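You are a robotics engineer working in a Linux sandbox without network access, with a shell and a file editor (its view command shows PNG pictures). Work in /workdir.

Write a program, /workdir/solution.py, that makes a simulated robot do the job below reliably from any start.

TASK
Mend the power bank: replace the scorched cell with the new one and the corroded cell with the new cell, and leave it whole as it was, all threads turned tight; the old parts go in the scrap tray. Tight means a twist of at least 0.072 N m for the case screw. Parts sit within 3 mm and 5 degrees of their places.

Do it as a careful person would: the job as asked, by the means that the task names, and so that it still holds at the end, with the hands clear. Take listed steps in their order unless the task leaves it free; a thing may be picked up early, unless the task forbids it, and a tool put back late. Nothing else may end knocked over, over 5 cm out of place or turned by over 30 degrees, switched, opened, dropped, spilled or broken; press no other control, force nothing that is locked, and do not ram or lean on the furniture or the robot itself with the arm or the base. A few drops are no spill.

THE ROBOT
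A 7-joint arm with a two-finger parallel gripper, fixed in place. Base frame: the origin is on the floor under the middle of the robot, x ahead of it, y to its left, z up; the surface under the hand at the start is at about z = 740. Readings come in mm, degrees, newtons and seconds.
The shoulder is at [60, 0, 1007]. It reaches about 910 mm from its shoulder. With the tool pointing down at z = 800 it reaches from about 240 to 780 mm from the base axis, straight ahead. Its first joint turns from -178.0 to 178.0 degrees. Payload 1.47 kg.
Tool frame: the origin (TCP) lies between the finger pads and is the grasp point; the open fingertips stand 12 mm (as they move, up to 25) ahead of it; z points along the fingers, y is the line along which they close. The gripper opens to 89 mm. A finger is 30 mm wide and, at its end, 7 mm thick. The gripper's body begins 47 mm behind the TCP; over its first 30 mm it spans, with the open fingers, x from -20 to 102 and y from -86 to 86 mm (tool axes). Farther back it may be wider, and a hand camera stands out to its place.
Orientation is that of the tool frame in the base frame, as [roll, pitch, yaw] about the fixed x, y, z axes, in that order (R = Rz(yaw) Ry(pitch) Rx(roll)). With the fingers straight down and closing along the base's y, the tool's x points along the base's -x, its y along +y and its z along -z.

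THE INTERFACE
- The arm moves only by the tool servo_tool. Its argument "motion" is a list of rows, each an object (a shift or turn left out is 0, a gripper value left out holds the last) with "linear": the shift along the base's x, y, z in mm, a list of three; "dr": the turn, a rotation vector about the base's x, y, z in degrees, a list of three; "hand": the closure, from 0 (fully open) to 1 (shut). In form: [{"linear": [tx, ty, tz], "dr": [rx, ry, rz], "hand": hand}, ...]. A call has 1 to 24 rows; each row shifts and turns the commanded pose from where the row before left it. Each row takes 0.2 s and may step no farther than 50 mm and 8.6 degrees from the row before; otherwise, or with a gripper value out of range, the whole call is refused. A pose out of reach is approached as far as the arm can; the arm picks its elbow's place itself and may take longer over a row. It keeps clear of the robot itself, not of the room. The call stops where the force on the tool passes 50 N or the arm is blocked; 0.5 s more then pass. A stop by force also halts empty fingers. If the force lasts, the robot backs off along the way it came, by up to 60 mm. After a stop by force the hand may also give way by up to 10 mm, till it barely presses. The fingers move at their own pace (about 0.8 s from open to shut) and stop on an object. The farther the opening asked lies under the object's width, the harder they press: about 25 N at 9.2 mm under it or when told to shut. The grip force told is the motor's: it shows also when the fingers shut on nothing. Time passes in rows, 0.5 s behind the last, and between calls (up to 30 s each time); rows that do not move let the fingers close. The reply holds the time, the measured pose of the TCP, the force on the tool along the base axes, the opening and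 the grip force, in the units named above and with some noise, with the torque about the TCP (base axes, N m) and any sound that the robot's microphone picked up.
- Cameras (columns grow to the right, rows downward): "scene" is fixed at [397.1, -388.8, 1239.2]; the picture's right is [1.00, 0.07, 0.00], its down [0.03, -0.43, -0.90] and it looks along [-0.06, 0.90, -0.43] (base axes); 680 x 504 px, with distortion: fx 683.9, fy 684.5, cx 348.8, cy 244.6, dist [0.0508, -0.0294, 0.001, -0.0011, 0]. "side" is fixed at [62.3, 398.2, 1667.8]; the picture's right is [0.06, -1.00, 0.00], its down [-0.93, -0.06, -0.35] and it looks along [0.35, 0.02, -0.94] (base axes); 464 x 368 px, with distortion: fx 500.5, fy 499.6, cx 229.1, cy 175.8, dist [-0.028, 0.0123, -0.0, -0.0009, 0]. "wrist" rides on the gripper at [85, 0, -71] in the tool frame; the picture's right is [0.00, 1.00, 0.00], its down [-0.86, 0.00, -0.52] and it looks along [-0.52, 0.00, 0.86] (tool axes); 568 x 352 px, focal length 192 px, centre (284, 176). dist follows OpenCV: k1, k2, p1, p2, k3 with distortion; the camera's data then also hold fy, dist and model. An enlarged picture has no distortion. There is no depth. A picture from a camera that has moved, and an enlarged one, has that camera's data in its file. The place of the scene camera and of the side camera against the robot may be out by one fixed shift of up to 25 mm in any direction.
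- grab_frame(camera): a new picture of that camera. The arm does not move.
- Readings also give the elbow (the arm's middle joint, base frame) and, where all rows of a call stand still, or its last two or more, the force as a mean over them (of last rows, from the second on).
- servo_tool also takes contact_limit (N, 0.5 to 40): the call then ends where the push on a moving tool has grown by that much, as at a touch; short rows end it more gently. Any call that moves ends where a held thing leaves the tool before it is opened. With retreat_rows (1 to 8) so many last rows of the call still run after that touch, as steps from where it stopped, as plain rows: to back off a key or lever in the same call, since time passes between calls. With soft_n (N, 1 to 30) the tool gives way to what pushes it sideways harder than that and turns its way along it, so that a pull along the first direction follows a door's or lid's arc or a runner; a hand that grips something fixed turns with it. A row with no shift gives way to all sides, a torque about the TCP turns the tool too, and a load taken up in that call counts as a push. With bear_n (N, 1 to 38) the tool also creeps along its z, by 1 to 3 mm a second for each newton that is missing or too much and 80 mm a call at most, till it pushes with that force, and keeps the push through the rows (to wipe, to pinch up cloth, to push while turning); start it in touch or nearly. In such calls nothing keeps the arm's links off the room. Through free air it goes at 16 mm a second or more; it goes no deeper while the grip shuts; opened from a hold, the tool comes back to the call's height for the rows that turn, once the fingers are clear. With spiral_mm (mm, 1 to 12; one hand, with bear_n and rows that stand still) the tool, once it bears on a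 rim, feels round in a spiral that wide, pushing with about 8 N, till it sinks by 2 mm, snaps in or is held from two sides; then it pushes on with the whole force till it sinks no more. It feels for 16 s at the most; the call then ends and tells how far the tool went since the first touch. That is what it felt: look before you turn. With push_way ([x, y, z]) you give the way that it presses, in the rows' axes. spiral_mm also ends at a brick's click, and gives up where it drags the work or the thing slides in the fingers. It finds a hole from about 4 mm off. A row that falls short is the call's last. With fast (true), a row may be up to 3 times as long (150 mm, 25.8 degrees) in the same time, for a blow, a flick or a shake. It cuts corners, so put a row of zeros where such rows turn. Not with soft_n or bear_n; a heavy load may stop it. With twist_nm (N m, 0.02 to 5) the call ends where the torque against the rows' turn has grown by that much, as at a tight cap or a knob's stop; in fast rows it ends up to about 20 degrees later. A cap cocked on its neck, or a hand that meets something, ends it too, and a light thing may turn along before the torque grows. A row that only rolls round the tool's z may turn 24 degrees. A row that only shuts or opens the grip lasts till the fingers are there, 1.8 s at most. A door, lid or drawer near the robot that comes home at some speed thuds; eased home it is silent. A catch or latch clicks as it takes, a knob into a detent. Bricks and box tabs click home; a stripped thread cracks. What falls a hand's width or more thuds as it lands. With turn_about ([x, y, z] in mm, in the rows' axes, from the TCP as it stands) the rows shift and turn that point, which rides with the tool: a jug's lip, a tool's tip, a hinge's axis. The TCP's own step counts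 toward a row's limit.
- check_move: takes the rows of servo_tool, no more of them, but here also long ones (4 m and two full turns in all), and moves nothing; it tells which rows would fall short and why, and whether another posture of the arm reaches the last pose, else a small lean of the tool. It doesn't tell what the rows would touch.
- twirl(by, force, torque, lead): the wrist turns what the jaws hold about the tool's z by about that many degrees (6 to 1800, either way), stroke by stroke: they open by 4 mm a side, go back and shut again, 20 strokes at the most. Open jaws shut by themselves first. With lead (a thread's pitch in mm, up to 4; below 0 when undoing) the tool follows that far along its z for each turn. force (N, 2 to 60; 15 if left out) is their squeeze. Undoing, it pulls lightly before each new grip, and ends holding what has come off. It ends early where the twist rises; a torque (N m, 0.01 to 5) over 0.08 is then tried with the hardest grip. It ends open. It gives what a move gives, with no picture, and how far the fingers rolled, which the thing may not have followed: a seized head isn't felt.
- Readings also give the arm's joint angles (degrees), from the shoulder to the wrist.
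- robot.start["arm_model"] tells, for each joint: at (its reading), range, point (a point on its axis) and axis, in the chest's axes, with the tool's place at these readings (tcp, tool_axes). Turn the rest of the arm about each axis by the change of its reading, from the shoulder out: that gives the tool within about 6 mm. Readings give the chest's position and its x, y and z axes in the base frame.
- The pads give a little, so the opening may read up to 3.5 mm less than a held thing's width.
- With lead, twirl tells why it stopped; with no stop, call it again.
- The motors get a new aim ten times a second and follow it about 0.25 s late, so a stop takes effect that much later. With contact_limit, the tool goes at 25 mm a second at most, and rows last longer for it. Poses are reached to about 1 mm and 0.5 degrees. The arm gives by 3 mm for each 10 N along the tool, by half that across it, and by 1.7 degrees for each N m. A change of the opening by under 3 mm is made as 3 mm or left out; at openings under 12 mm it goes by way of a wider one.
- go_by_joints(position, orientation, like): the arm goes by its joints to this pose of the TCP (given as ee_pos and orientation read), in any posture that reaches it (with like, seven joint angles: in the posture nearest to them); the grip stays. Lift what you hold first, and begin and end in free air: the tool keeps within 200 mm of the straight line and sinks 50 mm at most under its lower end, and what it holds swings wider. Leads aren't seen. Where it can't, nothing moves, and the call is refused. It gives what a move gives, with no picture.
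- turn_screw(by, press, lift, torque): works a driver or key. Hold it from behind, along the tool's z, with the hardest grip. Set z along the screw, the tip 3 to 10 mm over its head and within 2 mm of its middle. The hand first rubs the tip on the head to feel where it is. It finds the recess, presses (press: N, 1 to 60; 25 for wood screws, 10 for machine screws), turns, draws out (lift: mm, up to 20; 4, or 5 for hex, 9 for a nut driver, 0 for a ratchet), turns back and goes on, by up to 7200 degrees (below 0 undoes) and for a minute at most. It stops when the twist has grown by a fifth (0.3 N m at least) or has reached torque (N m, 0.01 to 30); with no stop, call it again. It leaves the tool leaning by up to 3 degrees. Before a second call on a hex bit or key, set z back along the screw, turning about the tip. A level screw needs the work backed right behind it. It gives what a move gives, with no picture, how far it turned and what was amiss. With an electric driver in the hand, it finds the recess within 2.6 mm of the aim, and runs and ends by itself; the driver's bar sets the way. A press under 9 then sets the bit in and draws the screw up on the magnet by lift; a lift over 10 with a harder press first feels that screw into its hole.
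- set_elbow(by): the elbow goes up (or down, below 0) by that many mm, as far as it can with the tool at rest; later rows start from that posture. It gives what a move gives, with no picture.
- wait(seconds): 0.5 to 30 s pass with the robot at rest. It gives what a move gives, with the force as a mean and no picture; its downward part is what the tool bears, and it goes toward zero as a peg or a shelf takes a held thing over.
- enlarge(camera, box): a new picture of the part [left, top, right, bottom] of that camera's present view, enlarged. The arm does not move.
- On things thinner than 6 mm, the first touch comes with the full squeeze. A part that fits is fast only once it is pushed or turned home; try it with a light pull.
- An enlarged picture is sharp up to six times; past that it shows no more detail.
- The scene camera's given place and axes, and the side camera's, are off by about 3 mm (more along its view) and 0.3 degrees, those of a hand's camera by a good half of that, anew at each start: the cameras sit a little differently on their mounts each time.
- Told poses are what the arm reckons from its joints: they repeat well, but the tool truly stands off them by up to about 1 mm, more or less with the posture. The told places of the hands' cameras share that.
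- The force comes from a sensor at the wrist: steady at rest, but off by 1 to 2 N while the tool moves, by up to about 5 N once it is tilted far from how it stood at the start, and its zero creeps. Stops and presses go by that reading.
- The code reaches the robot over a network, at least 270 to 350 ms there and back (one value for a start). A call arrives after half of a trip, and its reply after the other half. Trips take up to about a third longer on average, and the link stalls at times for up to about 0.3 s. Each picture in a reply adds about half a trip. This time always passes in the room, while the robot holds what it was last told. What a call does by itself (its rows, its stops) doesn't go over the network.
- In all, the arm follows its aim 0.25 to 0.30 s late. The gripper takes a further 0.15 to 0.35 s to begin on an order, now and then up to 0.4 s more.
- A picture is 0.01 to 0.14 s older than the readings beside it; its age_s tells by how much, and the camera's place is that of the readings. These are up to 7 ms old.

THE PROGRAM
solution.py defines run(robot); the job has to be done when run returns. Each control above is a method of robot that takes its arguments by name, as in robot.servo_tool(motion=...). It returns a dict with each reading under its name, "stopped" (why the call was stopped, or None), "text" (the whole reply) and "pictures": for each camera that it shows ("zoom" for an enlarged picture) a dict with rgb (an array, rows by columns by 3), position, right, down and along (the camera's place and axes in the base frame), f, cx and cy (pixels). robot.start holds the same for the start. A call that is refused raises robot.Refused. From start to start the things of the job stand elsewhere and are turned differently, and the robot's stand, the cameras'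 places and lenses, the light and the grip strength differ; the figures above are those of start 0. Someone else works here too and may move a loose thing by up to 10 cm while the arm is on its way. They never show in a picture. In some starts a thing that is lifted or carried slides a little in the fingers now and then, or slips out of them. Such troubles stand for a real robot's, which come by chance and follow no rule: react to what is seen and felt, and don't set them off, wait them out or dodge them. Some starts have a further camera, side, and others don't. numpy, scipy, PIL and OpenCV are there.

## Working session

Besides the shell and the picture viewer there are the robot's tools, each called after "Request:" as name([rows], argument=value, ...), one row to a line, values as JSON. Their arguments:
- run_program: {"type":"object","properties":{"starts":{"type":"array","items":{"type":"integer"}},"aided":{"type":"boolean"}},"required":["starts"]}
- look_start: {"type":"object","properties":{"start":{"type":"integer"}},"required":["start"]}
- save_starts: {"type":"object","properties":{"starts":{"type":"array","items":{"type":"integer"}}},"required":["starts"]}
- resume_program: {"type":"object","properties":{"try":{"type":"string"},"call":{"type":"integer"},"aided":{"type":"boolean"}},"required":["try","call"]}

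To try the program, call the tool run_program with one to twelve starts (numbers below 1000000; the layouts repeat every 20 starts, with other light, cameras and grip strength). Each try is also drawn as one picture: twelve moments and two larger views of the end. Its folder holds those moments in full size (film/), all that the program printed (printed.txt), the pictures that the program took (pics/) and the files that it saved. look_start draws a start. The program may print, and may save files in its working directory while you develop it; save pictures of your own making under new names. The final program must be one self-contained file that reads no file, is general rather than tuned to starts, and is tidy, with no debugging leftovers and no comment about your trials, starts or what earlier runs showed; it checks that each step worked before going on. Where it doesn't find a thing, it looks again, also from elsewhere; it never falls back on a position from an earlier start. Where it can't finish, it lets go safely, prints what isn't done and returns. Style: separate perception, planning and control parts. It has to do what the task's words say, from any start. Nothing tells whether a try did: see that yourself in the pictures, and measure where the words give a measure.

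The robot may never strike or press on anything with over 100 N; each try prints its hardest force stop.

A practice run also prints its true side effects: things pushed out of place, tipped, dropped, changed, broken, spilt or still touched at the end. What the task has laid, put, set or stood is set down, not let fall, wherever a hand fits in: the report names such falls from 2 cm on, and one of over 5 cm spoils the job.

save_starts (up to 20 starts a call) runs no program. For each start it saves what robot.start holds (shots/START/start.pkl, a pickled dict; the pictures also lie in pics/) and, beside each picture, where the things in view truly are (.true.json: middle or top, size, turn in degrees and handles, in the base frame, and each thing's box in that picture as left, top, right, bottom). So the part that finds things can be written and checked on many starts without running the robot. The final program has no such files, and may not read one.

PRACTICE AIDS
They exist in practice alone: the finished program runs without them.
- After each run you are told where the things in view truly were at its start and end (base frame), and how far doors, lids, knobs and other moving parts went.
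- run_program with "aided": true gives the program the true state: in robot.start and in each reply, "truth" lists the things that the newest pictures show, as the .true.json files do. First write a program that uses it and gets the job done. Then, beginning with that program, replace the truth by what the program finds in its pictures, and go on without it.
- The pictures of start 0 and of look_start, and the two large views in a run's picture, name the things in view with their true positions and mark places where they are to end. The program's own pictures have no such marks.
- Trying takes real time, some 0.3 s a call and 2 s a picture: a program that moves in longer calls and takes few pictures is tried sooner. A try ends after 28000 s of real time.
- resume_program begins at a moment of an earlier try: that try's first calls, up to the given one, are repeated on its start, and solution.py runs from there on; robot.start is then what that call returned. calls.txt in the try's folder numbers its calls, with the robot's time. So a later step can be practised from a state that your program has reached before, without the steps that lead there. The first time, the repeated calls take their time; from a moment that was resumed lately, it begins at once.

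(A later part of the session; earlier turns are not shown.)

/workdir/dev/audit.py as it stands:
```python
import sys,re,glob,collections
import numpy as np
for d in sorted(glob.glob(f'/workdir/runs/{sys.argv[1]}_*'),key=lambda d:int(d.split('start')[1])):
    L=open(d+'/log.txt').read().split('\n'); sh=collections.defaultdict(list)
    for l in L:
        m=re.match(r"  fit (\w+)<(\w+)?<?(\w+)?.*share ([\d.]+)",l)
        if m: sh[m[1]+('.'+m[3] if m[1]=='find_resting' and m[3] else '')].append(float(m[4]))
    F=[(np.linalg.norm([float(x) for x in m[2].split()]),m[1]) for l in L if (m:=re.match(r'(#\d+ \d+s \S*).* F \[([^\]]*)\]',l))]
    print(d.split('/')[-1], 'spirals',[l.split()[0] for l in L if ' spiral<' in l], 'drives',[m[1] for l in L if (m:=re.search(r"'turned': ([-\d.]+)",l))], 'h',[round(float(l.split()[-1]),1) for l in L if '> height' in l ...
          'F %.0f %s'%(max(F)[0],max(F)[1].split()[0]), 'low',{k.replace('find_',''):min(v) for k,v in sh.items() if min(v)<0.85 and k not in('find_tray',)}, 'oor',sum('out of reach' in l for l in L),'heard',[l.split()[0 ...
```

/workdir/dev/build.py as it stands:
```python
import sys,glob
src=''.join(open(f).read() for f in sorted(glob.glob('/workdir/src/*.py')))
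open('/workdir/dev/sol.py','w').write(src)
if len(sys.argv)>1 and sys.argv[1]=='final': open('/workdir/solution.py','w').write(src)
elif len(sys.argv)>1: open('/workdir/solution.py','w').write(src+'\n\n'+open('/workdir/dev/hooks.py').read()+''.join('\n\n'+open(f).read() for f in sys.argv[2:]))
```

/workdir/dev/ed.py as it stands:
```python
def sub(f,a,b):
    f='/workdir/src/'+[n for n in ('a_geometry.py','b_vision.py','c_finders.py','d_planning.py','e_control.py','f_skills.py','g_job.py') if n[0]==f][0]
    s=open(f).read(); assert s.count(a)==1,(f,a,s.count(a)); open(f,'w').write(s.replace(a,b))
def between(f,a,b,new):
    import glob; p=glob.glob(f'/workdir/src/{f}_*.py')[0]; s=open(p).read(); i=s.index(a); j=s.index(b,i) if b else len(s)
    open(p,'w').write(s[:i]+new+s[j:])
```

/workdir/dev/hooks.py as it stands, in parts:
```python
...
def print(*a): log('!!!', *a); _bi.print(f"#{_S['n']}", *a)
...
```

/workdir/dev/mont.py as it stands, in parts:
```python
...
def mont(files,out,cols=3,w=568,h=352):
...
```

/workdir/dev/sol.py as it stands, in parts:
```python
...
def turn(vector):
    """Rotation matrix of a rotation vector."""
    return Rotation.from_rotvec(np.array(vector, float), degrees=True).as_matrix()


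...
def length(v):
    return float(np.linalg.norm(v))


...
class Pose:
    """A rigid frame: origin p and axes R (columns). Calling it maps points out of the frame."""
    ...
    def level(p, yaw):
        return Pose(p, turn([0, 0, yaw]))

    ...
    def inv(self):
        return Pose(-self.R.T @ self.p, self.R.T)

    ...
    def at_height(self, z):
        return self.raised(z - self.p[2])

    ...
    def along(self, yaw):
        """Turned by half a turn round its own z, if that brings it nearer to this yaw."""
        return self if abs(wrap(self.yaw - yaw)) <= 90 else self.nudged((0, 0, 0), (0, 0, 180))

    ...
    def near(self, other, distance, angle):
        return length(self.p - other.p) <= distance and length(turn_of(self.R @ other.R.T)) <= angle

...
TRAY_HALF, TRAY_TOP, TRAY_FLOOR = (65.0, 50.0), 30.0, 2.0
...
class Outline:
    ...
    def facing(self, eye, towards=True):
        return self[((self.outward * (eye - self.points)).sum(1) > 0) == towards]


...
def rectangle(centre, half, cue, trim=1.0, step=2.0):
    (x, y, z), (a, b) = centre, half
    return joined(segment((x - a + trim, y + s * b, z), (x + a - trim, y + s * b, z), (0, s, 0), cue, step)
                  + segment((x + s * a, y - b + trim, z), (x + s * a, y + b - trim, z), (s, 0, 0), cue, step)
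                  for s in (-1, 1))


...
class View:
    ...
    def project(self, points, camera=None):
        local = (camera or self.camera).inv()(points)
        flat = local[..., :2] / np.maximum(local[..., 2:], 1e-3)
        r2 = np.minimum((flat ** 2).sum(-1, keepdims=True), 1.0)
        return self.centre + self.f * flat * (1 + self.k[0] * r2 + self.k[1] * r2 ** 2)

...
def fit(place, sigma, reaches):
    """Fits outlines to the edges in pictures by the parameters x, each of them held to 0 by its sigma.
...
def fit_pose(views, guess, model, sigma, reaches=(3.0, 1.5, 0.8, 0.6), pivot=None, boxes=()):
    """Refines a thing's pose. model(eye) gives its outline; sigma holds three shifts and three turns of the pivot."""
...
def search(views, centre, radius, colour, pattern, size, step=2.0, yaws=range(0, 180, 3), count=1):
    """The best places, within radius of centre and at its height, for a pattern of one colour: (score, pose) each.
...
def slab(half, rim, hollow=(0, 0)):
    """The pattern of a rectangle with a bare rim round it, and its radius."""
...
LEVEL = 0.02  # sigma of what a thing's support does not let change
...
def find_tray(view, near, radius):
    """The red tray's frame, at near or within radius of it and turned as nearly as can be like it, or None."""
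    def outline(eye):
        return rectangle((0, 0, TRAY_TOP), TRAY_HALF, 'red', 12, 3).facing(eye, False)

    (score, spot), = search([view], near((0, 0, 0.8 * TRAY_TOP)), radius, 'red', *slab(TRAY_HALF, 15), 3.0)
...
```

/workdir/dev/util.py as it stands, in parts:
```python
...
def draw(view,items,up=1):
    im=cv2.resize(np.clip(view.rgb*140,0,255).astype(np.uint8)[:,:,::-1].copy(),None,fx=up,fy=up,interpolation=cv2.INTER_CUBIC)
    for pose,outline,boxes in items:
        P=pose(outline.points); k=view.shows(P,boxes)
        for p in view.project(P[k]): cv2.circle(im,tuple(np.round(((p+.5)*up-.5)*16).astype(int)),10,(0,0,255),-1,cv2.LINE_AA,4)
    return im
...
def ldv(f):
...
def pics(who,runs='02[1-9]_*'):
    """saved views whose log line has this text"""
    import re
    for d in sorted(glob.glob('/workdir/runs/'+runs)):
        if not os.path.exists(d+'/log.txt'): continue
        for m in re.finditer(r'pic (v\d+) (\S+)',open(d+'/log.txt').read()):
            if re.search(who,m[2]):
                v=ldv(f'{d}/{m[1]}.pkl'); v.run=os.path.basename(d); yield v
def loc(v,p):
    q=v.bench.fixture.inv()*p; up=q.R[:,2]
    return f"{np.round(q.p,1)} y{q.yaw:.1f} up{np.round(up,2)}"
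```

View /workdir/runs/057_start150/film.png

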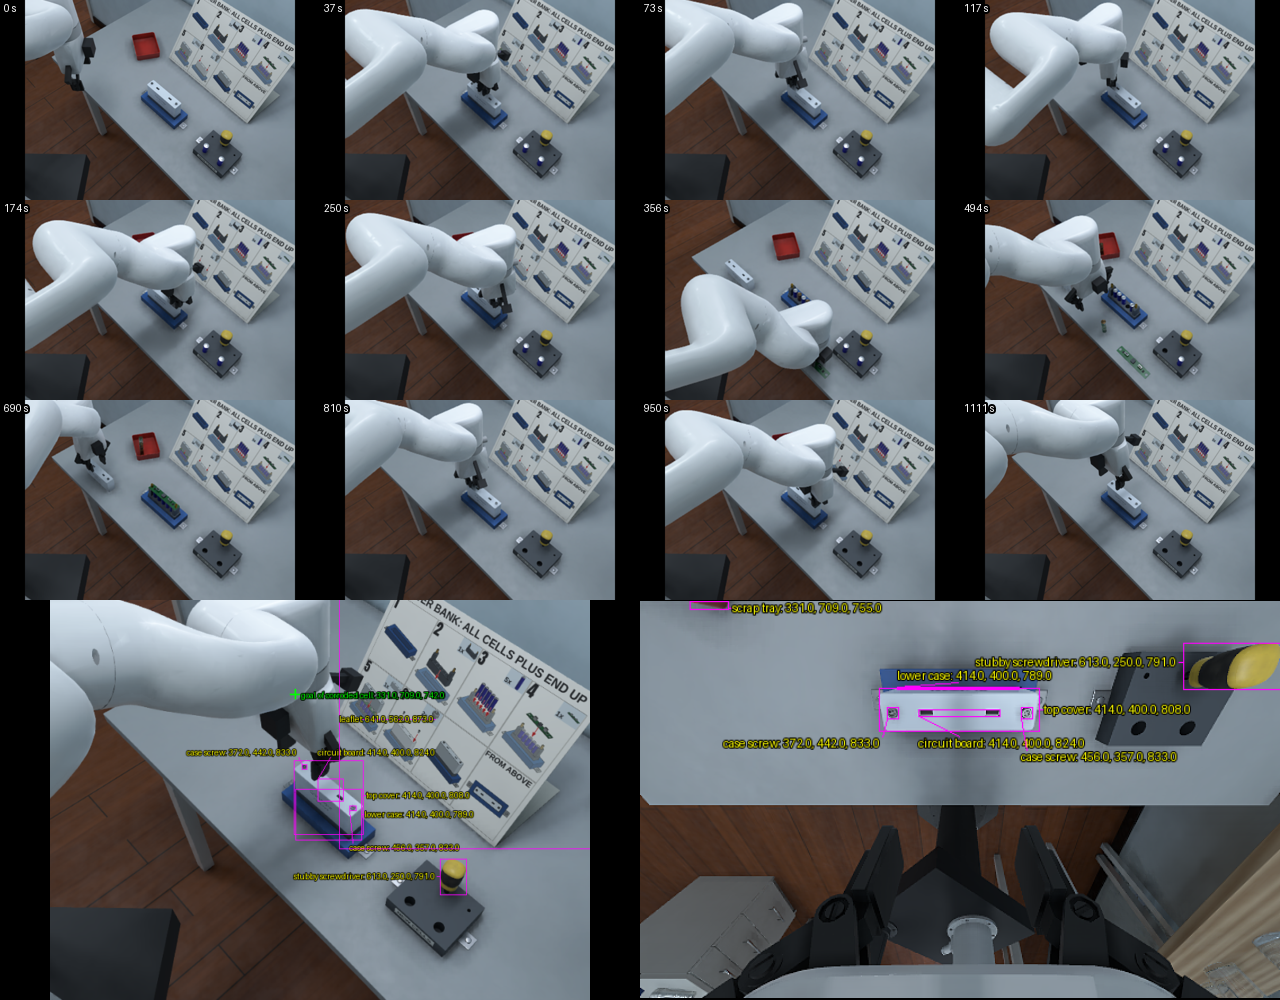

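```bash
cd /workdir && python3 dev/audit.py 057; for s in 156 158 150; do echo == $s; grep -n "scrap\|> held\|part .* cell" runs/057_start$s/log.txt | cut -c1-150 | grep -v "pic v" | head -14; grep "part s\|part c.*d cell" runs/057_start$s/log.txt; done
```

```text
057_start148 spirals ['#259'] drives ['4.0', '19.0'] h [4.8, 5.0, -0.1, 0.0] F 3 #82 low {'case': 0.73} oor 0 heard [] 
057_start149 spirals [] drives ['4.0', '4.0'] h [4.6, 5.0, -0.1, 0.0] F 3 #90 low {'case': 0.8} oor 0 heard [] 
057_start150 spirals [] drives ['19.0', '18.0'] h [4.9, 4.7, -0.1, 0.1] F 3 #309 low {} oor 0 heard [] 
057_start151 spirals [] drives ['20.0', '19.0'] h [4.7, 4.7, 0.2, 0.0] F 3 #87 low {'case': 0.81} oor 0 heard [] 
057_start152 spirals ['#278'] drives ['18.0', '19.0'] h [4.4, 4.6, -0.2, -0.2] F 4 #272 low {'case': 0.84} oor 0 heard [] 
057_start153 spirals [] drives ['19.0', '19.0'] h [4.6, 4.6, -0.0, 0.2] F 2 #37 low {'resting.take': 0.0, 'case': 0.68} oor 0 heard [] ['!!! The board: it is not where it was.']
057_start154 spirals [] drives ['4.0', '4.0'] h [5.0, 4.8, -0.0, -0.0] F 4 #333 low {} oor 0 heard [] 
057_start155 spirals [] drives ['19.0', '19.0'] h [4.7, 4.7, -0.2, -0.1] F 2 #92 low {'case': 0.83} oor 0 heard [] 
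057_start156 spirals ['#258'] drives ['19.0', '19.0'] h [4.9, 4.8, 0.1, -0.1] F 3 #80 low {'case': 0.77} oor 0 heard [] 
057_start157 spirals [] drives ['5.0', '4.0'] h [4.9, 5.0, -0.0, -0.0] F 3 #101 low {} oor 0 heard [] 
057_start158 spirals [] drives ['4.0', '4.0'] h [4.7, 4.9, -0.0, -0.0] F 3 #51 low {'case': 0.66, 'resting.put': 0.84} oor 0 heard [] 
057_start159 spirals [] drives ['5.0', '19.0'] h [4.4, 4.4, -0.3, -0.2] F 3 #322 low {'case': 0.77} oor 0 heard [] 
== 156
151:  > held ('[ 268.76 -122.6    11.22] y-0.2 t[ 0.  -0.1]', 'moved 4.8') [0.82, 0.9, 0.9]
174:  > held ('[-371.07   -5.15   16.11] y0.1 t[0.3 0. ]', 'moved 0.9') [0.95, 0.95, 1.0]
191:#158 364s go<look_at_tray<scrap [-187.52 -140.15  240.2 ] y90.0 t[ 0.1 -0.1] F [-0.4 -0.1 -0.1] T [0.021, -0.078, 0.01] g 25.9 0.0 q7 5 q [39, 16,
202:#162 371s take<pick<scrap [-21.49  -0.43 113.9 ] y179.8 t[0.  0.3] F [-0.1  0.1 -0.4] T [-0.007, -0.021, 0.01] g 28.8 0.0 q7 -101 q [33, 1, 0]  
207:#167 385s carry<scrap<replace [-209.8   -67.96   98.2 ] y180.0 t[0. 0.] F [-0.1  0.1 -0.5] T [-0.007, -0.021, 0.01] g 16.1 27.3 q7 -77 q [44, 13, 
209:  search find_tray<glance_at_tray<scrap v021 [(0.55, '[-208.78  -68.91   24.  ] y90.0 t[0. 0.]')]
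210:  fit find_tray<glance_at_tray<scrap ['v021'] x [14.34  0.98  0.    0.   -0.   -0.13] share 0.91
211:  fit find_tray<glance_at_tray<scrap ['v021'] x [-13.66  -6.15   0.     0.     0.    -5.26] share 0.22
213:#169 387s carry<scrap<replace [-194.73  -68.73   98.  ] y180.0 t[0. 0.] F [-0.3  0.1 -0.4] T [-0.021, -0.064, 0.0] g 16.1 28.0 q7 -79 q [43, 12, -
215:  search find_tray<glance_at_tray<scrap v022 [(0.62, '[-190.17  -69.29   24.  ] y174.0 t[0. 0.]')]
216:  fit find_tray<glance_at_tray<scrap ['v022'] x [14.77 -0.08  0.    0.    0.    0.08] share 0.85
217:  fit find_tray<glance_at_tray<scrap ['v022'] x [-3.74 -0.25  0.   -0.    0.    0.47] share 0.93
219:#171 390s carry<scrap<replace [-208.17  -67.18   98.3 ] y180.0 t[0. 0.] F [-0.3  0.  -0.6] T [-0.0, -0.057, 0.01] g 16.1 27.7 q7 -77 q [44, 13, -1
221:  search find_tray<glance_at_tray<scrap v023 [(0.56, '[-207.64  -68.13   24.  ] y90.0 t[0. 0.]')]
   part scorched cell [287.1 359.6 773.8] [-210.91  -67.1     2.02] y-0.1 t[0. 0.]
   part corroded cell [315.6 324.9 773.8] [-166.22  -71.45    2.02] y-0.0 t[-0. -0.]
   part screwdriver [682.  103.1 791.2] [250.15  26.81   4.03] y101.0 t[-0.6  4.7]
== 158
153:  > held ('[-271.61  -69.8    11.38] y0.1 t[ 0.1 -0. ]', 'moved 2.7') [0.94, 0.94, 0.95]
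176:  > held ('[ 169.96 -123.25   15.18] y0.0 t[ 0.3 -0. ]', 'moved 0.9') [0.93, 0.93, 1.0]
193:#160 352s go<look_at_tray<scrap [-218.51  -10.97  239.8 ] y89.9 t[ 0. -0.] F [-0.3  0.4 -0.3] T [-0.057, -0.071, 0.0] g 26.1 0.2 q7 27 q [35, 35, 
204:#164 359s take<pick<scrap [-20.94   0.11 113.9 ] y-179.7 t[-0.2  0.1] F [-0.1  0.  -0.1] T [-0.0, -0.042, 0.01] g 28.7 0.0 q7 -83 q [16, 31, -9]  
209:#169 372s carry<scrap<replace [-227.89   51.33   97.5 ] y179.8 t[ 0.1 -0. ] F [-0.3 -0.1 -0.7] T [0.035, -0.05, 0.01] g 15.9 27.9 q7 -55 q [39, 33
210:#170 374s carry<scrap<replace [-240.19   60.53   97.9 ] y179.8 t[ 0.2 -0.1] F [-0.3 -0.3 -0.5] T [0.049, -0.05, 0.01] g 15.9 27.8 q7 -54 q [40, 32
212:  search find_tray<glance_at_tray<scrap v021 [(0.52, '[-235.61   51.27   24.  ] y90.0 t[0. 0.]')]
213:  fit find_tray<glance_at_tray<scrap ['v021'] x [16.12 -0.79  0.01  0.    0.   -0.07] share 0.93
214:  fit find_tray<glance_at_tray<scrap ['v021'] x [-6.98 -1.11 -0.   -0.   -0.   -5.53] share 0.43
216:#172 376s carry<scrap<replace [-224.28   58.61   98.  ] y179.8 t[ 0.2 -0.1] F [ 0.1 -0.3 -0.6] T [0.064, 0.007, 0.0] g 15.9 27.6 q7 -56 q [39, 32,
218:  search find_tray<glance_at_tray<scrap v022 [(0.59, '[-215.39   57.39   24.01] y174.0 t[0. 0.]')]
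219:  fit find_tray<glance_at_tray<scrap ['v022'] x [13.86  0.06  0.    0.    0.    0.06] share 0.87
220:  fit find_tray<glance_at_tray<scrap ['v022'] x [-9.97 -0.05  0.   -0.    0.    0.43] share 0.91
226:#178 388s release<put<scrap [-225.13   58.19  106.4 ] y179.8 t[-0.2  0.2] F [ 0.   0.  -0.3] T [-0.0, -0.014, 0.01] g 27.5 0.1 q7 -56 q [39, 33, -
   part scorched cell [288.9 538.3 775.2] [-236.43   59.28    2.02] y0.0 t[ 0. -0.]
   part corroded cell [316.7 504.1 775.2] [-192.61   54.76    2.02] y-0.0 t[-0. -0.]
   part screwdriver [609.2 169.3 792.6] [250.12  28.6    4.04] y101.0 t[ 1.  -4.7]
== 150
162:  > held ('[-269.78  -84.29   15.18] y-0.1 t[-0.1 -0.1]', 'moved 0.6') [0.97, 0.97, 0.97]
185:  > held ('[ 168.82 -118.86   16.34] y-0.0 t[-0.1  0.2]', 'moved 0.7') [0.93, 0.93, 1.0]
202:#165 373s go<look_at_tray<scrap [-266.1    65.03  240.2 ] y89.8 t[-0.2  0.1] F [ 0.1 -0.3 -0.1] T [0.057, 0.028, 0.0] g 26.0 0.2 q7 35 q [59, 28, 
213:#169 380s take<pick<scrap [-17.54  -0.84 115.  ] y180.0 t[ 4.1 -0. ] F [0.1 0.  0. ] T [-0.0, 0.028, 0.0] g 28.9 0.0 q7 -73 q [7, 46, -19]  
218:#174 394s carry<scrap<replace [-189.99   45.33  102.4 ] y133.2 t[ 2.8 -3. ] F [ 0.1  0.3 -0.5] T [-0.05, 0.021, 0.0] g 16.1 28.3 q7 -9 q [40, 32, 
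219:#175 397s carry<scrap<replace [-259.17  121.12   98.8 ] y90.0 t[ 0.2 -4.1] F [ 0.2  0.2 -0.5] T [-0.035, 0.035, 0.01] g 16.1 28.2 q7 32 q [60, 19,
221:  search find_tray<glance_at_tray<scrap v022 [(0.87, '[-280.    158.43   24.  ] y150.1 t[0. 0.]')]
222:  fit find_tray<glance_at_tray<scrap ['v022'] x [ 3.16 -0.2   0.   -0.    0.   -0.51] share 0.97
223:  fit find_tray<glance_at_tray<scrap ['v022'] x [-1.69 -2.32  0.    0.   -0.   -0.95] share 0.97
229:#181 409s release<put<scrap [-259.88  120.69  107.6 ] y90.1 t[-0.1 -3.8] F [-0.   0.1 -0.3] T [-0.035, 0.007, 0.0] g 28.1 0.1 q7 32 q [61, 19, -19
250:  > held ('[-21.37 -58.86  49.67] y0.1 t[ 0.9 -0.3]', 'moved 0.9') [0.98, 1.0, 1.0]
260:#202 455s go<look_at_tray<scrap [-21.08  -0.99 145.9 ] y-179.9 t[ 0.1 -0.1] F [0.1 0.1 0.1] T [-0.021, 0.021, 0.0] g 28.1 0.0 q7 -77 q [25, 28, -1
261:#203 459s go<look_at_tray<scrap [-266.67   64.61  239.6 ] y89.8 t[0.4 0.2] F [ 0.1  0.1 -0.1] T [-0.028, 0.014, 0.0] g 28.1 0.1 q7 31 q [64, 16, -
273:#207 466s take<pick<scrap [ 21.28  -0.58 114.6 ] y179.8 t[-0.1 -0.1] F [ 0.1  0.  -0.2] T [-0.007, 0.035, 0.01] g 28.1 0.0 q7 -80 q [22, 26, -12] 
   part scorched cell [316.8 668.1 773.6] [-259.12  121.61    2.  ] y-90.0 t[ 0. -0.]
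   part corroded cell [312.9 706.6 773.6] [-289.13  146.05    2.  ] y150.0 t[0. 0.]
   part screwdriver [610.6 245.5 790.8] [250.79  25.8    4.1 ] y100.8 t[-3.8  6.4]
```

```bash
cd /workdir && python3 dev/build.py; cat > tmp/t57.py <<'EOF'
import sys,time; sys.path.insert(0,'/workdir/dev')
from util import *; import sol; from sol import *; from mont import mont
ims=[]
for run,n in (('057_start156',21),('057_start156',22),('057_start158',21),('057_start158',22)):
    v=ldv(f'/workdir/runs/{run}/v{n:03d}.pkl'); near=v.bench.tray
    p=find_tray(v,near,130)
    o=rectangle((0, 0, TRAY_TOP), TRAY_HALF, 'red', 12, 3).facing(p.inv()(v.camera.p), False)
    print(run,n,loc(v,near),loc(v,p),p.inv()(v.camera.p))
    ims.append(draw(v,[(p,o,())],1))
mont(ims,'/workdir/tmp/a.png',2)
EOF
python3 tmp/t57.py
```

```text
057_start156 21 [-187.6  -70.2    0. ] y-5.4 up[0. 0. 1.] [-173.2  -70.6    0. ] y-5.6 up[0. 0. 1.] [-122.99   -8.22  168.68]
057_start156 22 [-173.2  -70.6    0. ] y-5.6 up[0. 0. 1.] [-186.4  -69.4    0. ] y-5.5 up[0. 0. 1.] [-95.02  -7.21 168.86]
057_start158 21 [-218.6   58.4    0. ] y-5.6 up[0. 0. 1.] [-202.7   56.1    0. ] y-5.7 up[0. 0. 1.] [-122.12   -5.3   166.83]
057_start158 22 [-202.7   56.1    0. ] y-5.7 up[0. 0. 1.] [-205.5   56.4    0. ] y-5.6 up[0. 0. 1.] [-103.5    -5.43  166.73]
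```

View /workdir/tmp/a.png

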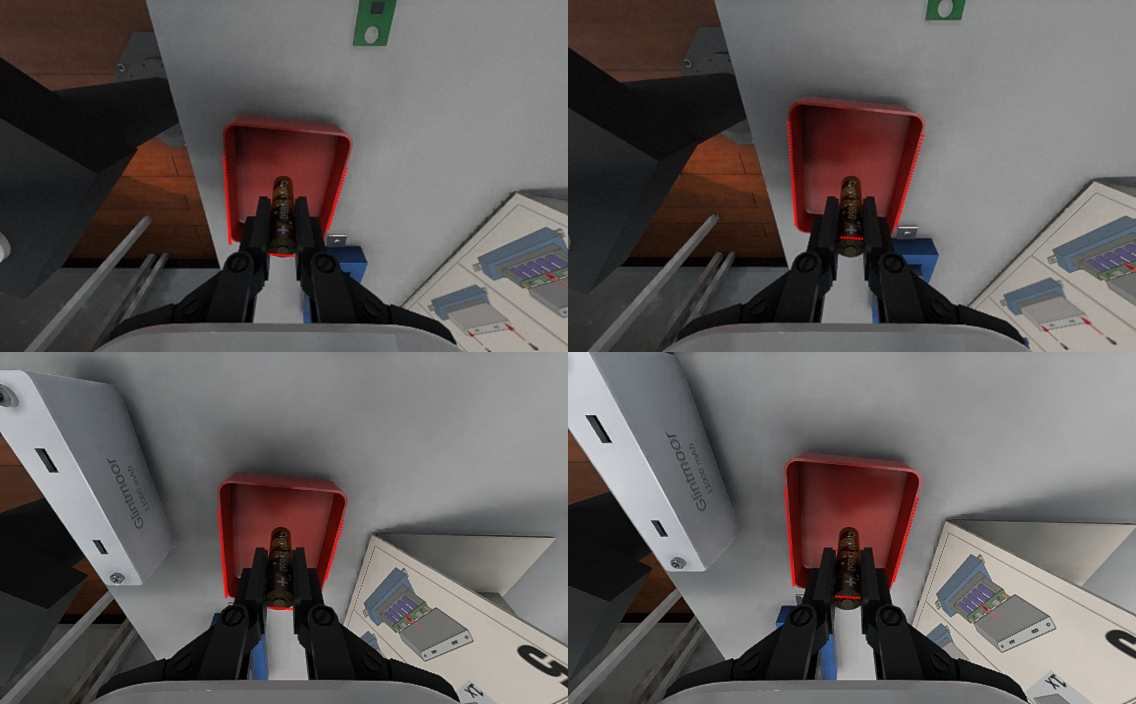

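```bash
cd /workdir && ls runs/057_start156 | grep -v "^v0" ; ls shots | head -30; cat > tmp/t58.py <<'EOF'
import sys,time,re,collections; sys.path.insert(0,'/workdir/dev')
from util import *; import sol; from sol import *
def find2(view, near, radius, foot=0.0, inset=0.0, held=False):
    def outline(eye):
        return (rectangle((0, 0, TRAY_TOP), TRAY_HALF, 'red', 12, 3).facing(eye, False)
                + rectangle((0, 0, foot), np.subtract(TRAY_HALF,inset), 'red', 12, 3).facing(eye))
    (score, spot), = search([view], near((0, 0, 0.8 * TRAY_TOP)), radius, 'red', *slab(TRAY_HALF, 15), 3.0)
    fits = [fit_pose([view], guess, outline, (8, 8, LEVEL, LEVEL, LEVEL, 6), (10, 7, 4, 2))
            for guess in (near, spot.at_height(near.p[2]))]
    pose, share = max(fits, key=lambda fit: fit[1])
    return (Pose.level(pose.p, pose.yaw).along(near.yaw) if score > 0.2 and share > 0.7 else None), share
res=collections.defaultdict(list); ref={}
for v in pics('glance_at_tray','0[45][78]_*'):
    if v.run not in ref: ref[v.run]=find_tray(v,v.bench.tray,130)
    r=ref[v.run]; near=r
    a=find_tray(v,near,130); b,s=find2(v,near,130)
    e=lambda p: None if p is None else np.round(r.inv()(p.p)[:2],1).tolist()
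    ea,eb=e(a),e(b)
    kind='held' if v.held else 'free'
    res[kind+' old'].append(99 if ea is None else np.hypot(*ea)); res[kind+' new'].append(99 if eb is None else np.hypot(*eb)); res[kind+' share'].append(s)
    if ea is None or eb is None or np.hypot(*ea)>4 or np.hypot(*eb)>4: print(v.run,v.name,kind,ea,eb,round(s,2),flush=True)
for k,x in res.items(): print(k,len(x),np.percentile(x,[0,10,50,90,100]))
EOF
python3 tmp/t58.py
```

```text
calls.txt
film
film.png
log.txt
pics
printed.txt
solution.py
table.pkl
0
1
10
11
12
13
14
15
16
17
18
19
2
3
4
5
6
7
8
9
048_start109 v021 held [13.6, 0.7] [1.5, 0.7] 0.9
048_start115 v021 held [12.0, 0.7] [1.5, 0.7] 0.9
048_start115 v023 held [8.8, 0.5] [1.5, 0.5] 0.9
057_start149 v021 held [11.8, 0.6] [0.9, 0.6] 0.89
057_start149 v022 held [5.6, 0.4] [0.7, 0.4] 0.91
057_start155 v021 held [13.8, 1.1] [1.6, 1.1] 0.9
057_start155 v031 held [5.4, 1.0] [0.0, 1.0] 0.93
057_start156 v021 held [15.3, 0.6] [1.3, 0.6] 0.91
057_start156 v023 held [17.7, 0.3] [1.4, 0.3] 0.92
057_start158 v021 held [11.6, 0.6] [2.0, 0.6] 0.91
057_start158 v022 held [8.8, 0.6] [1.8, 0.6] 0.91
free old 48 [0.   0.   0.   0.24 1.1 ]
free new 48 [0.   0.   0.   0.24 1.1 ]
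free share 48 [1. 1. 1. 1. 1.]
held old 57 [ 0.22  0.67  1.02 11.7  17.7 ]
held new 57 [0.51 0.77 1.25 1.94 2.86]
held share 57 [0.89 0.9  0.93 0.96 0.98]
```

```bash
cd /workdir && cp dev/sol.py tmp/sol_prev.py && python3 - <<'EOF'
import sys; sys.path.insert(0,'/workdir/dev')
from ed import *
sub('c',"""        return rectangle((0, 0, TRAY_TOP), TRAY_HALF, 'red', 12, 3).facing(eye, False)
""","""        rim, foot = (rectangle((0, 0, z), TRAY_HALF, 'red', 12, 3) for z in (TRAY_TOP, 0))
        return rim.facing(eye, False) + foot.facing(eye)
""")
EOF
python3 dev/build.py; cat > tmp/t59.py <<'EOF'
import sys,time,re,collections; sys.path.insert(0,'/workdir/dev'); sys.path.insert(0,'/workdir/tmp')
from util import *; import sol; from sol import *; import sol_prev
ref={}
R='0[45][0-8]_*'
for v in pics('glance_at_tray',R):
    if v.run not in ref and not v.held: ref[v.run]=sol_prev.find_tray(v,v.bench.tray,130)
out=[]
for v in pics('overviews',R):
    r=ref.get(v.run)
    if r is None: continue
    a=sol_prev.find_tray(v,v.bench.fixture,420); b=find_tray(v,v.bench.fixture,420)
    e=lambda p: 99 if p is None else round(length((p.p-r.p)[:2]),1)
    out.append((e(a),e(b)))
    if max(out[-1])>8: print(v.run,v.name,out[-1])
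out=np.array(out); print(len(out),np.percentile(out,[50,90,100],axis=0))
EOF
timeout 550 python3 tmp/t59.py
```

```text
042_start72 v005 (2.3, 99)
042_start76 v005 (1.5, 99)
042_start79 v005 (2.7, 99)
042_start81 v005 (1.5, 99)
042_start86 v005 (2.8, 99)
042_start90 v005 (99, 99)
042_start91 v005 (3.5, 99)
043_start101 v005 (1.3, 99)
043_start92 v005 (4.3, 99)
043_start94 v005 (3.6, 99)
043_start96 v005 (0.0, 99)
043_start97 v005 (1.8, 99)
043_start99 v005 (0.9, 99)
048_start104 v005 (0.8, 99)
048_start105 v005 (2.1, 99)
048_start108 v005 (4.3, 99)
048_start109 v005 (2.8, 99)
048_start110 v005 (99, 99)
048_start111 v005 (3.0, 99)
048_start112 v005 (2.5, 99)
048_start113 v005 (2.0, 99)
048_start114 v005 (0.8, 99)
048_start115 v005 (1.9, 99)
050_start116 v005 (1.3, 99)
050_start119 v005 (2.6, 99)
050_start121 v005 (3.1, 99)
050_start123 v005 (3.2, 99)
050_start125 v005 (1.7, 99)
050_start126 v005 (2.4, 99)
050_start127 v005 (2.5, 99)
057_start149 v005 (0.6, 99)
057_start150 v005 (99, 99)
057_start151 v005 (1.2, 99)
057_start152 v005 (3.9, 99)
057_start154 v005 (1.7, 99)
057_start156 v005 (1.1, 99)
057_start157 v005 (0.6, 99)
057_start159 v005 (2.8, 99)
62 [[ 2.35 99.  ]
 [ 4.66 99.  ]
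 [99.   99.  ]]
```

```bash
cd /workdir && cat > tmp/t60.py <<'EOF'
import sys,time; sys.path.insert(0,'/workdir/dev'); sys.path.insert(0,'/workdir/tmp')
from util import *; import sol; from sol import *; from mont import mont; import sol_prev
ims=[]
for run,n in (('057_start156',5),('057_start149',5),('057_start152',5),('057_start150',5)):
    v=ldv(f'/workdir/runs/{run}/v{n:03d}.pkl'); 
    p=sol_prev.find_tray(v,v.bench.fixture,420) or ldv(f'/workdir/runs/{run}/v021.pkl').bench.tray
    p=Pose(p.p,p.R)
    def outline(eye):
        rim, foot = (rectangle((0, 0, z), TRAY_HALF, 'red', 12, 3) for z in (TRAY_TOP, 0))
        return rim.facing(eye, False) + foot.facing(eye)
    q,s=fit_pose([v], p, outline, (8, 8, LEVEL, LEVEL, LEVEL, 6), (10, 7, 4, 2))
    print(run,n,loc(v,p),loc(v,q),s,p.inv()(v.camera.p))
    im=draw(v,[(p,outline(p.inv()(v.camera.p)),())],4); c=(v.project(p.p)*4).astype(int)
    im=np.pad(im,((300,300),(300,300),(0,0))); ims.append(im[c[1]+124:c[1]+476,c[0]+16:c[0]+584].copy())
mont(ims,'/workdir/tmp/a.png',2)
EOF
python3 tmp/t60.py
```

```text
057_start156 5 [-187.7  -68.5   -0. ] y-5.4 up[0. 0. 1.] [-187.7  -68.5   -0. ] y-5.4 up[-0. -0.  1.] 0.5 [174.43 150.71 405.39]
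057_start149 5 [-247.7  -44.6   -0. ] y-9.0 up[0. 0. 1.] [-247.8  -44.6   -0. ] y-9.0 up[-0.  0.  1.] 0.5 [227.53 147.38 405.85]
057_start152 5 [-314.3   74.     0. ] y-27.6 up[0. 0. 1.] [-314.5   74.    -0. ] y-27.7 up[-0.  0.  1.] 0.575 [283.12 138.26 405.59]
057_start150 5 [-279.   160.3   -0.9] y-30.3 up[0. 0. 1.] [-282.1  160.9   -0.9] y-30.8 up[-0. -0.  1.] 1.0 [288.24  58.47 406.8 ]
```

View /workdir/tmp/a.png

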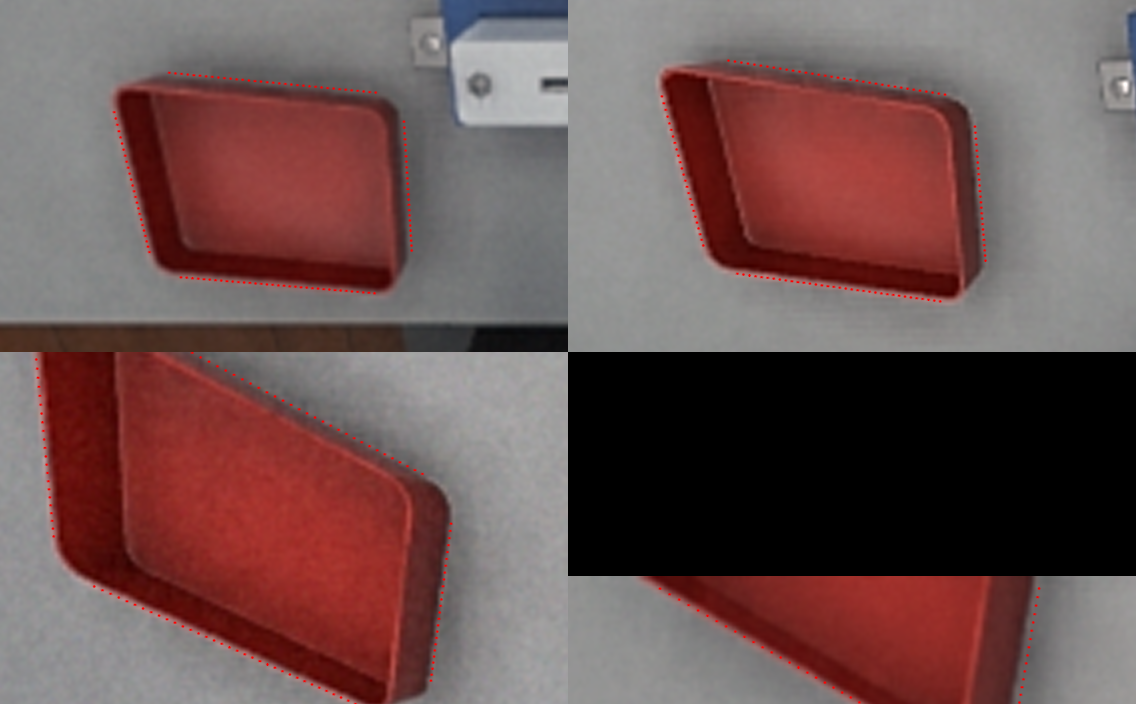

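```bash
cd /workdir && python3 - <<'EOF'
import sys; sys.path.insert(0,'/workdir/dev')
from ed import *
sub('c',"(8, 8, LEVEL, LEVEL, LEVEL, 6), (10, 7, 4, 2))","(8, 8, LEVEL, LEVEL, LEVEL, 6), (10, 8, 6, 5))")
EOF
python3 dev/build.py; cat > tmp/t61.py <<'EOF'
import sys,time,re,collections; sys.path.insert(0,'/workdir/dev'); sys.path.insert(0,'/workdir/tmp')
from util import *; import sol; from sol import *; import sol_prev
ref={}
R='0[345][0-8]_*'
f0=sol.fit_pose; sh=[]
def fp(*a,**k):
    r=f0(*a,**k); sh.append(r[1]); return r
sol.fit_pose=fp
vs=[v for v in pics('glance_at_tray|overviews',R)]
for v in vs:
    if v.run not in ref and not v.held and 'glance' in v.who: ref[v.run]=sol_prev.find_tray(v,v.bench.tray,130)
res=collections.defaultdict(list); rng=np.random.default_rng(0)
for v in vs:
    r=ref.get(v.run)
    if r is None: continue
    kind='over' if 'overviews' in v.who else 'held' if v.held else 'free'
    cases=[(kind,v.bench.fixture,420)] if kind=='over' else [(kind,r,130),(kind+' moved',Pose.level(r.p+turn([0,0,rng.uniform(0,360)])@(rng.uniform(8,100),0,0),r.yaw+rng.uniform(-15,15)),130)]
    for kind,near,rad in cases:
        sh.clear(); a=sol_prev.find_tray(v,near,rad); b=find_tray(v,near,rad)
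        e=lambda p: 99 if p is None else round(length((p.p-r.p)[:2]),1)
        res[kind].append((e(a),e(b),max(sh)))
        if e(b)>6: print(v.run,v.name,kind,e(a),e(b),np.round(sh,2))
for k,x in res.items(): x=np.array(x); print(k,len(x),'old',np.percentile(x[:,0],[50,90,100]),(x[:,0]>6).sum(),'new',np.percentile(x[:,1],[50,90,100]),(x[:,1]>6).sum(),'share',np.percentile(x[:,2],[0,5,50]))
EOF
timeout 570 python3 tmp/t61.py
```

```text
038_start61 v005 over 5.3 7.1 [0.09 0.79]
038_start61 v030 held moved 99 99 [0.35 0.43]
038_start61 v032 held moved 99 99 [0.13 0.43]
038_start61 v045 free 26.9 26.6 [0.6 1. ]
038_start61 v045 free moved 26.9 26.6 [0.48 1.  ]
038_start61 v046 held 25.6 20.5 [0.77 0.94]
038_start61 v046 held moved 25.6 20.5 [0.09 0.94]
038_start61 v080 free 26.7 26.7 [0.68 1.  ]
038_start61 v080 free moved 26.7 26.7 [0.05 1.  ]
038_start61 v090 free 26.5 26.6 [0.65 1.  ]
038_start61 v090 free moved 26.5 26.6 [0.16 1.  ]
038_start61 v091 held 26.0 27.4 [0.42 0.97]
038_start61 v091 held moved 26.0 27.4 [0.39 0.97]
038_start66 v005 over 3.3 99 [0.08 0.52]
038_start67 v039 held moved 99 99 [0.05 0.48]
038_start67 v040 held moved 19.8 99 [0.29 0.49]
038_start70 v005 over 99 99 [0.04 0.48]
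042_start75 v053 held moved 99 99 [0.25 0.57]
042_start75 v054 held moved 99 99 [0.22 0.57]
042_start75 v055 held moved 99 99 [0.29 0.56]
042_start76 v005 over 1.5 99 [0.06 0.62]
042_start76 v031 held moved 99 99 [0.16 0.59]
042_start76 v033 held moved 99 99 [0.34 0.31]
042_start78 v021 held moved 99 99 [0.04 0.58]
042_start78 v023 held moved 99 99 [0.36 0.54]
042_start79 v005 over 2.7 99 [0.06 0.55]
042_start81 v005 over 1.5 99 [0.05 0.59]
042_start86 v005 over 2.8 99 [0.05 0.59]
042_start90 v005 over 99 99 [0.06 0.01]
042_start91 v005 over 3.5 8.4 [0.07 0.79]
042_start91 v030 held moved 99 99 [0.36 0.44]
043_start100 v029 held moved 99 99 [0.36 0.58]
043_start101 v005 over 1.3 99 [0.14 0.5 ]
043_start103 v021 held moved 99 99 [0.02 0.53]
043_start92 v005 over 4.3 99 [0.12 0.51]
043_start94 v157 held moved 99 99 [0.25 0.26]
043_start95 v027 held moved 99 99 [0.02 0.57]
043_start96 v005 over 0.0 99 [0.07 0.57]
043_start96 v029 held moved 27.2 99 [0.64 0.57]
043_start98 v027 held moved 99 99 [0.18 0.57]
043_start99 v005 over 0.9 99 [0.09 0.64]
048_start107 v005 over 6.1 6.3 [0.03 0.99]
048_start109 v021 held moved 99 99 [0.34 0.58]
048_start110 v005 over 99 99 [0.08 0.06]
048_start112 v005 over 2.5 99 [0.02 0.52]
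048_start115 v021 held moved 99 99 [0.02 0.57]
048_start115 v023 held moved 99 99 [0.22 0.57]
050_start116 v021 held moved 99 99 [0.29 0.4 ]
050_start121 v005 over 3.1 99 [0.08 0.5 ]
050_start126 v005 over 2.4 99 [0.06 0.54]
050_start126 v035 held moved 99 99 [0.   0.24]
057_start149 v021 held moved 99 99 [0.02 0.55]
057_start149 v023 held moved 99 99 [0.09 0.58]
057_start150 v005 over 99 99 [0.01 0.  ]
057_start154 v021 held moved 99 99 [0.56 0.26]
057_start155 v021 held moved 99 99 [0.3  0.57]
057_start155 v022 held moved 99 99 [0.08 0.59]
057_start156 v005 over 1.1 99 [0.02 0.55]
057_start156 v021 held moved 99 99 [0.38 0.39]
057_start156 v023 held moved 99 99 [0.18 0.36]
057_start158 v021 held moved 99 99 [0.07 0.58]
057_start159 v005 over 2.8 99 [0.05 0.64]
free 198 old [ 0.2  2.9 26.9] 3 new [ 0.2   2.83 26.7 ] 3 share [1. 1. 1.]
free moved 198 old [ 0.2  2.9 26.9] 3 new [ 0.2   2.83 26.7 ] 3 share [1. 1. 1.]
held 150 old [ 1.   11.62 26.  ] 28 new [ 1.4  2.1 27.4] 2 share [0.8  0.9  0.93]
held moved 150 old [ 1.1 99.  99. ] 44 new [ 1.4 99.  99. ] 33 share [0.24 0.43 0.93]
over 70 old [ 2.45  4.92 99.  ] 5 new [ 3.8 99.  99. ] 21 share [0.01 0.49 0.89]
```

```bash
cd /workdir && python3 - <<'EOF'
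import sys; sys.path.insert(0,'/workdir/dev')
from ed import *
sub('c',"(8, 8, LEVEL, LEVEL, LEVEL, 6), (10, 8, 6, 5))","(8, 8, LEVEL, LEVEL, LEVEL, 6), (10, 7, 4, 2))")
sub('c',"""        rim, foot = (rectangle((0, 0, z), TRAY_HALF, 'red', 12, 3) for z in (TRAY_TOP, 0))
        return rim.facing(eye, False) + foot.facing(eye)
""","""        \"\"\"The far sides of its rim and, from close by, where the hand may hide those, the near sides of its foot.\"\"\"
        rim, foot = (rectangle((0, 0, z), TRAY_HALF, 'red', 12, 3) for z in (TRAY_TOP, 0))
        return rim.facing(eye, False) + foot.facing(eye) if eye[2] < 220 else rim.facing(eye, False)
""")
EOF
python3 dev/build.py; sed -i 's/if e(b)>6: print/if 6<e(b)<99 or (e(b)==99 and e(a)<99): print/' tmp/t61.py; timeout 570 python3 tmp/t61.py
```

```text
038_start61 v045 free 26.9 26.9 [0.51 1.  ]
038_start61 v045 free moved 26.9 26.9 [0.47 1.  ]
038_start61 v046 held 25.6 20.4 [0.73 0.83]
038_start61 v046 held moved 25.6 20.4 [0.05 0.83]
038_start61 v080 free 26.7 26.7 [0.59 1.  ]
038_start61 v080 free moved 26.7 26.7 [0.05 1.  ]
038_start61 v090 free 26.5 26.5 [0.54 1.  ]
038_start61 v090 free moved 26.5 26.5 [0.25 1.  ]
038_start61 v091 held 26.0 27.5 [0.38 0.95]
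038_start61 v091 held moved 26.0 27.5 [0.35 0.95]
038_start67 v040 held moved 19.8 99 [0.3  0.48]
043_start96 v029 held moved 27.2 99 [0.55 0.55]
048_start107 v005 over 6.1 6.1 [0.12 1.  ]
free 198 old [ 0.2  2.9 26.9] 3 new [ 0.2  2.9 26.9] 3 share [0.98 1.   1.  ]
free moved 198 old [ 0.2  2.9 26.9] 3 new [ 0.2  2.9 26.9] 3 share [0.98 1.   1.  ]
held 150 old [ 1.   11.62 26.  ] 28 new [ 1.4  2.1 27.5] 2 share [0.8  0.89 0.92]
held moved 150 old [ 1.1 99.  99. ] 44 new [ 1.45 99.   99.  ] 34 share [0.16 0.4  0.92]
over 70 old [ 2.45  4.92 99.  ] 5 new [ 2.45  4.92 99.  ] 5 share [0.04 0.68 1.  ]
```

```bash
cd /workdir && awk 'length>120 {print FILENAME": "FNR}' src/*.py; python3 dev/build.py dev
```

```text
(no output)
```

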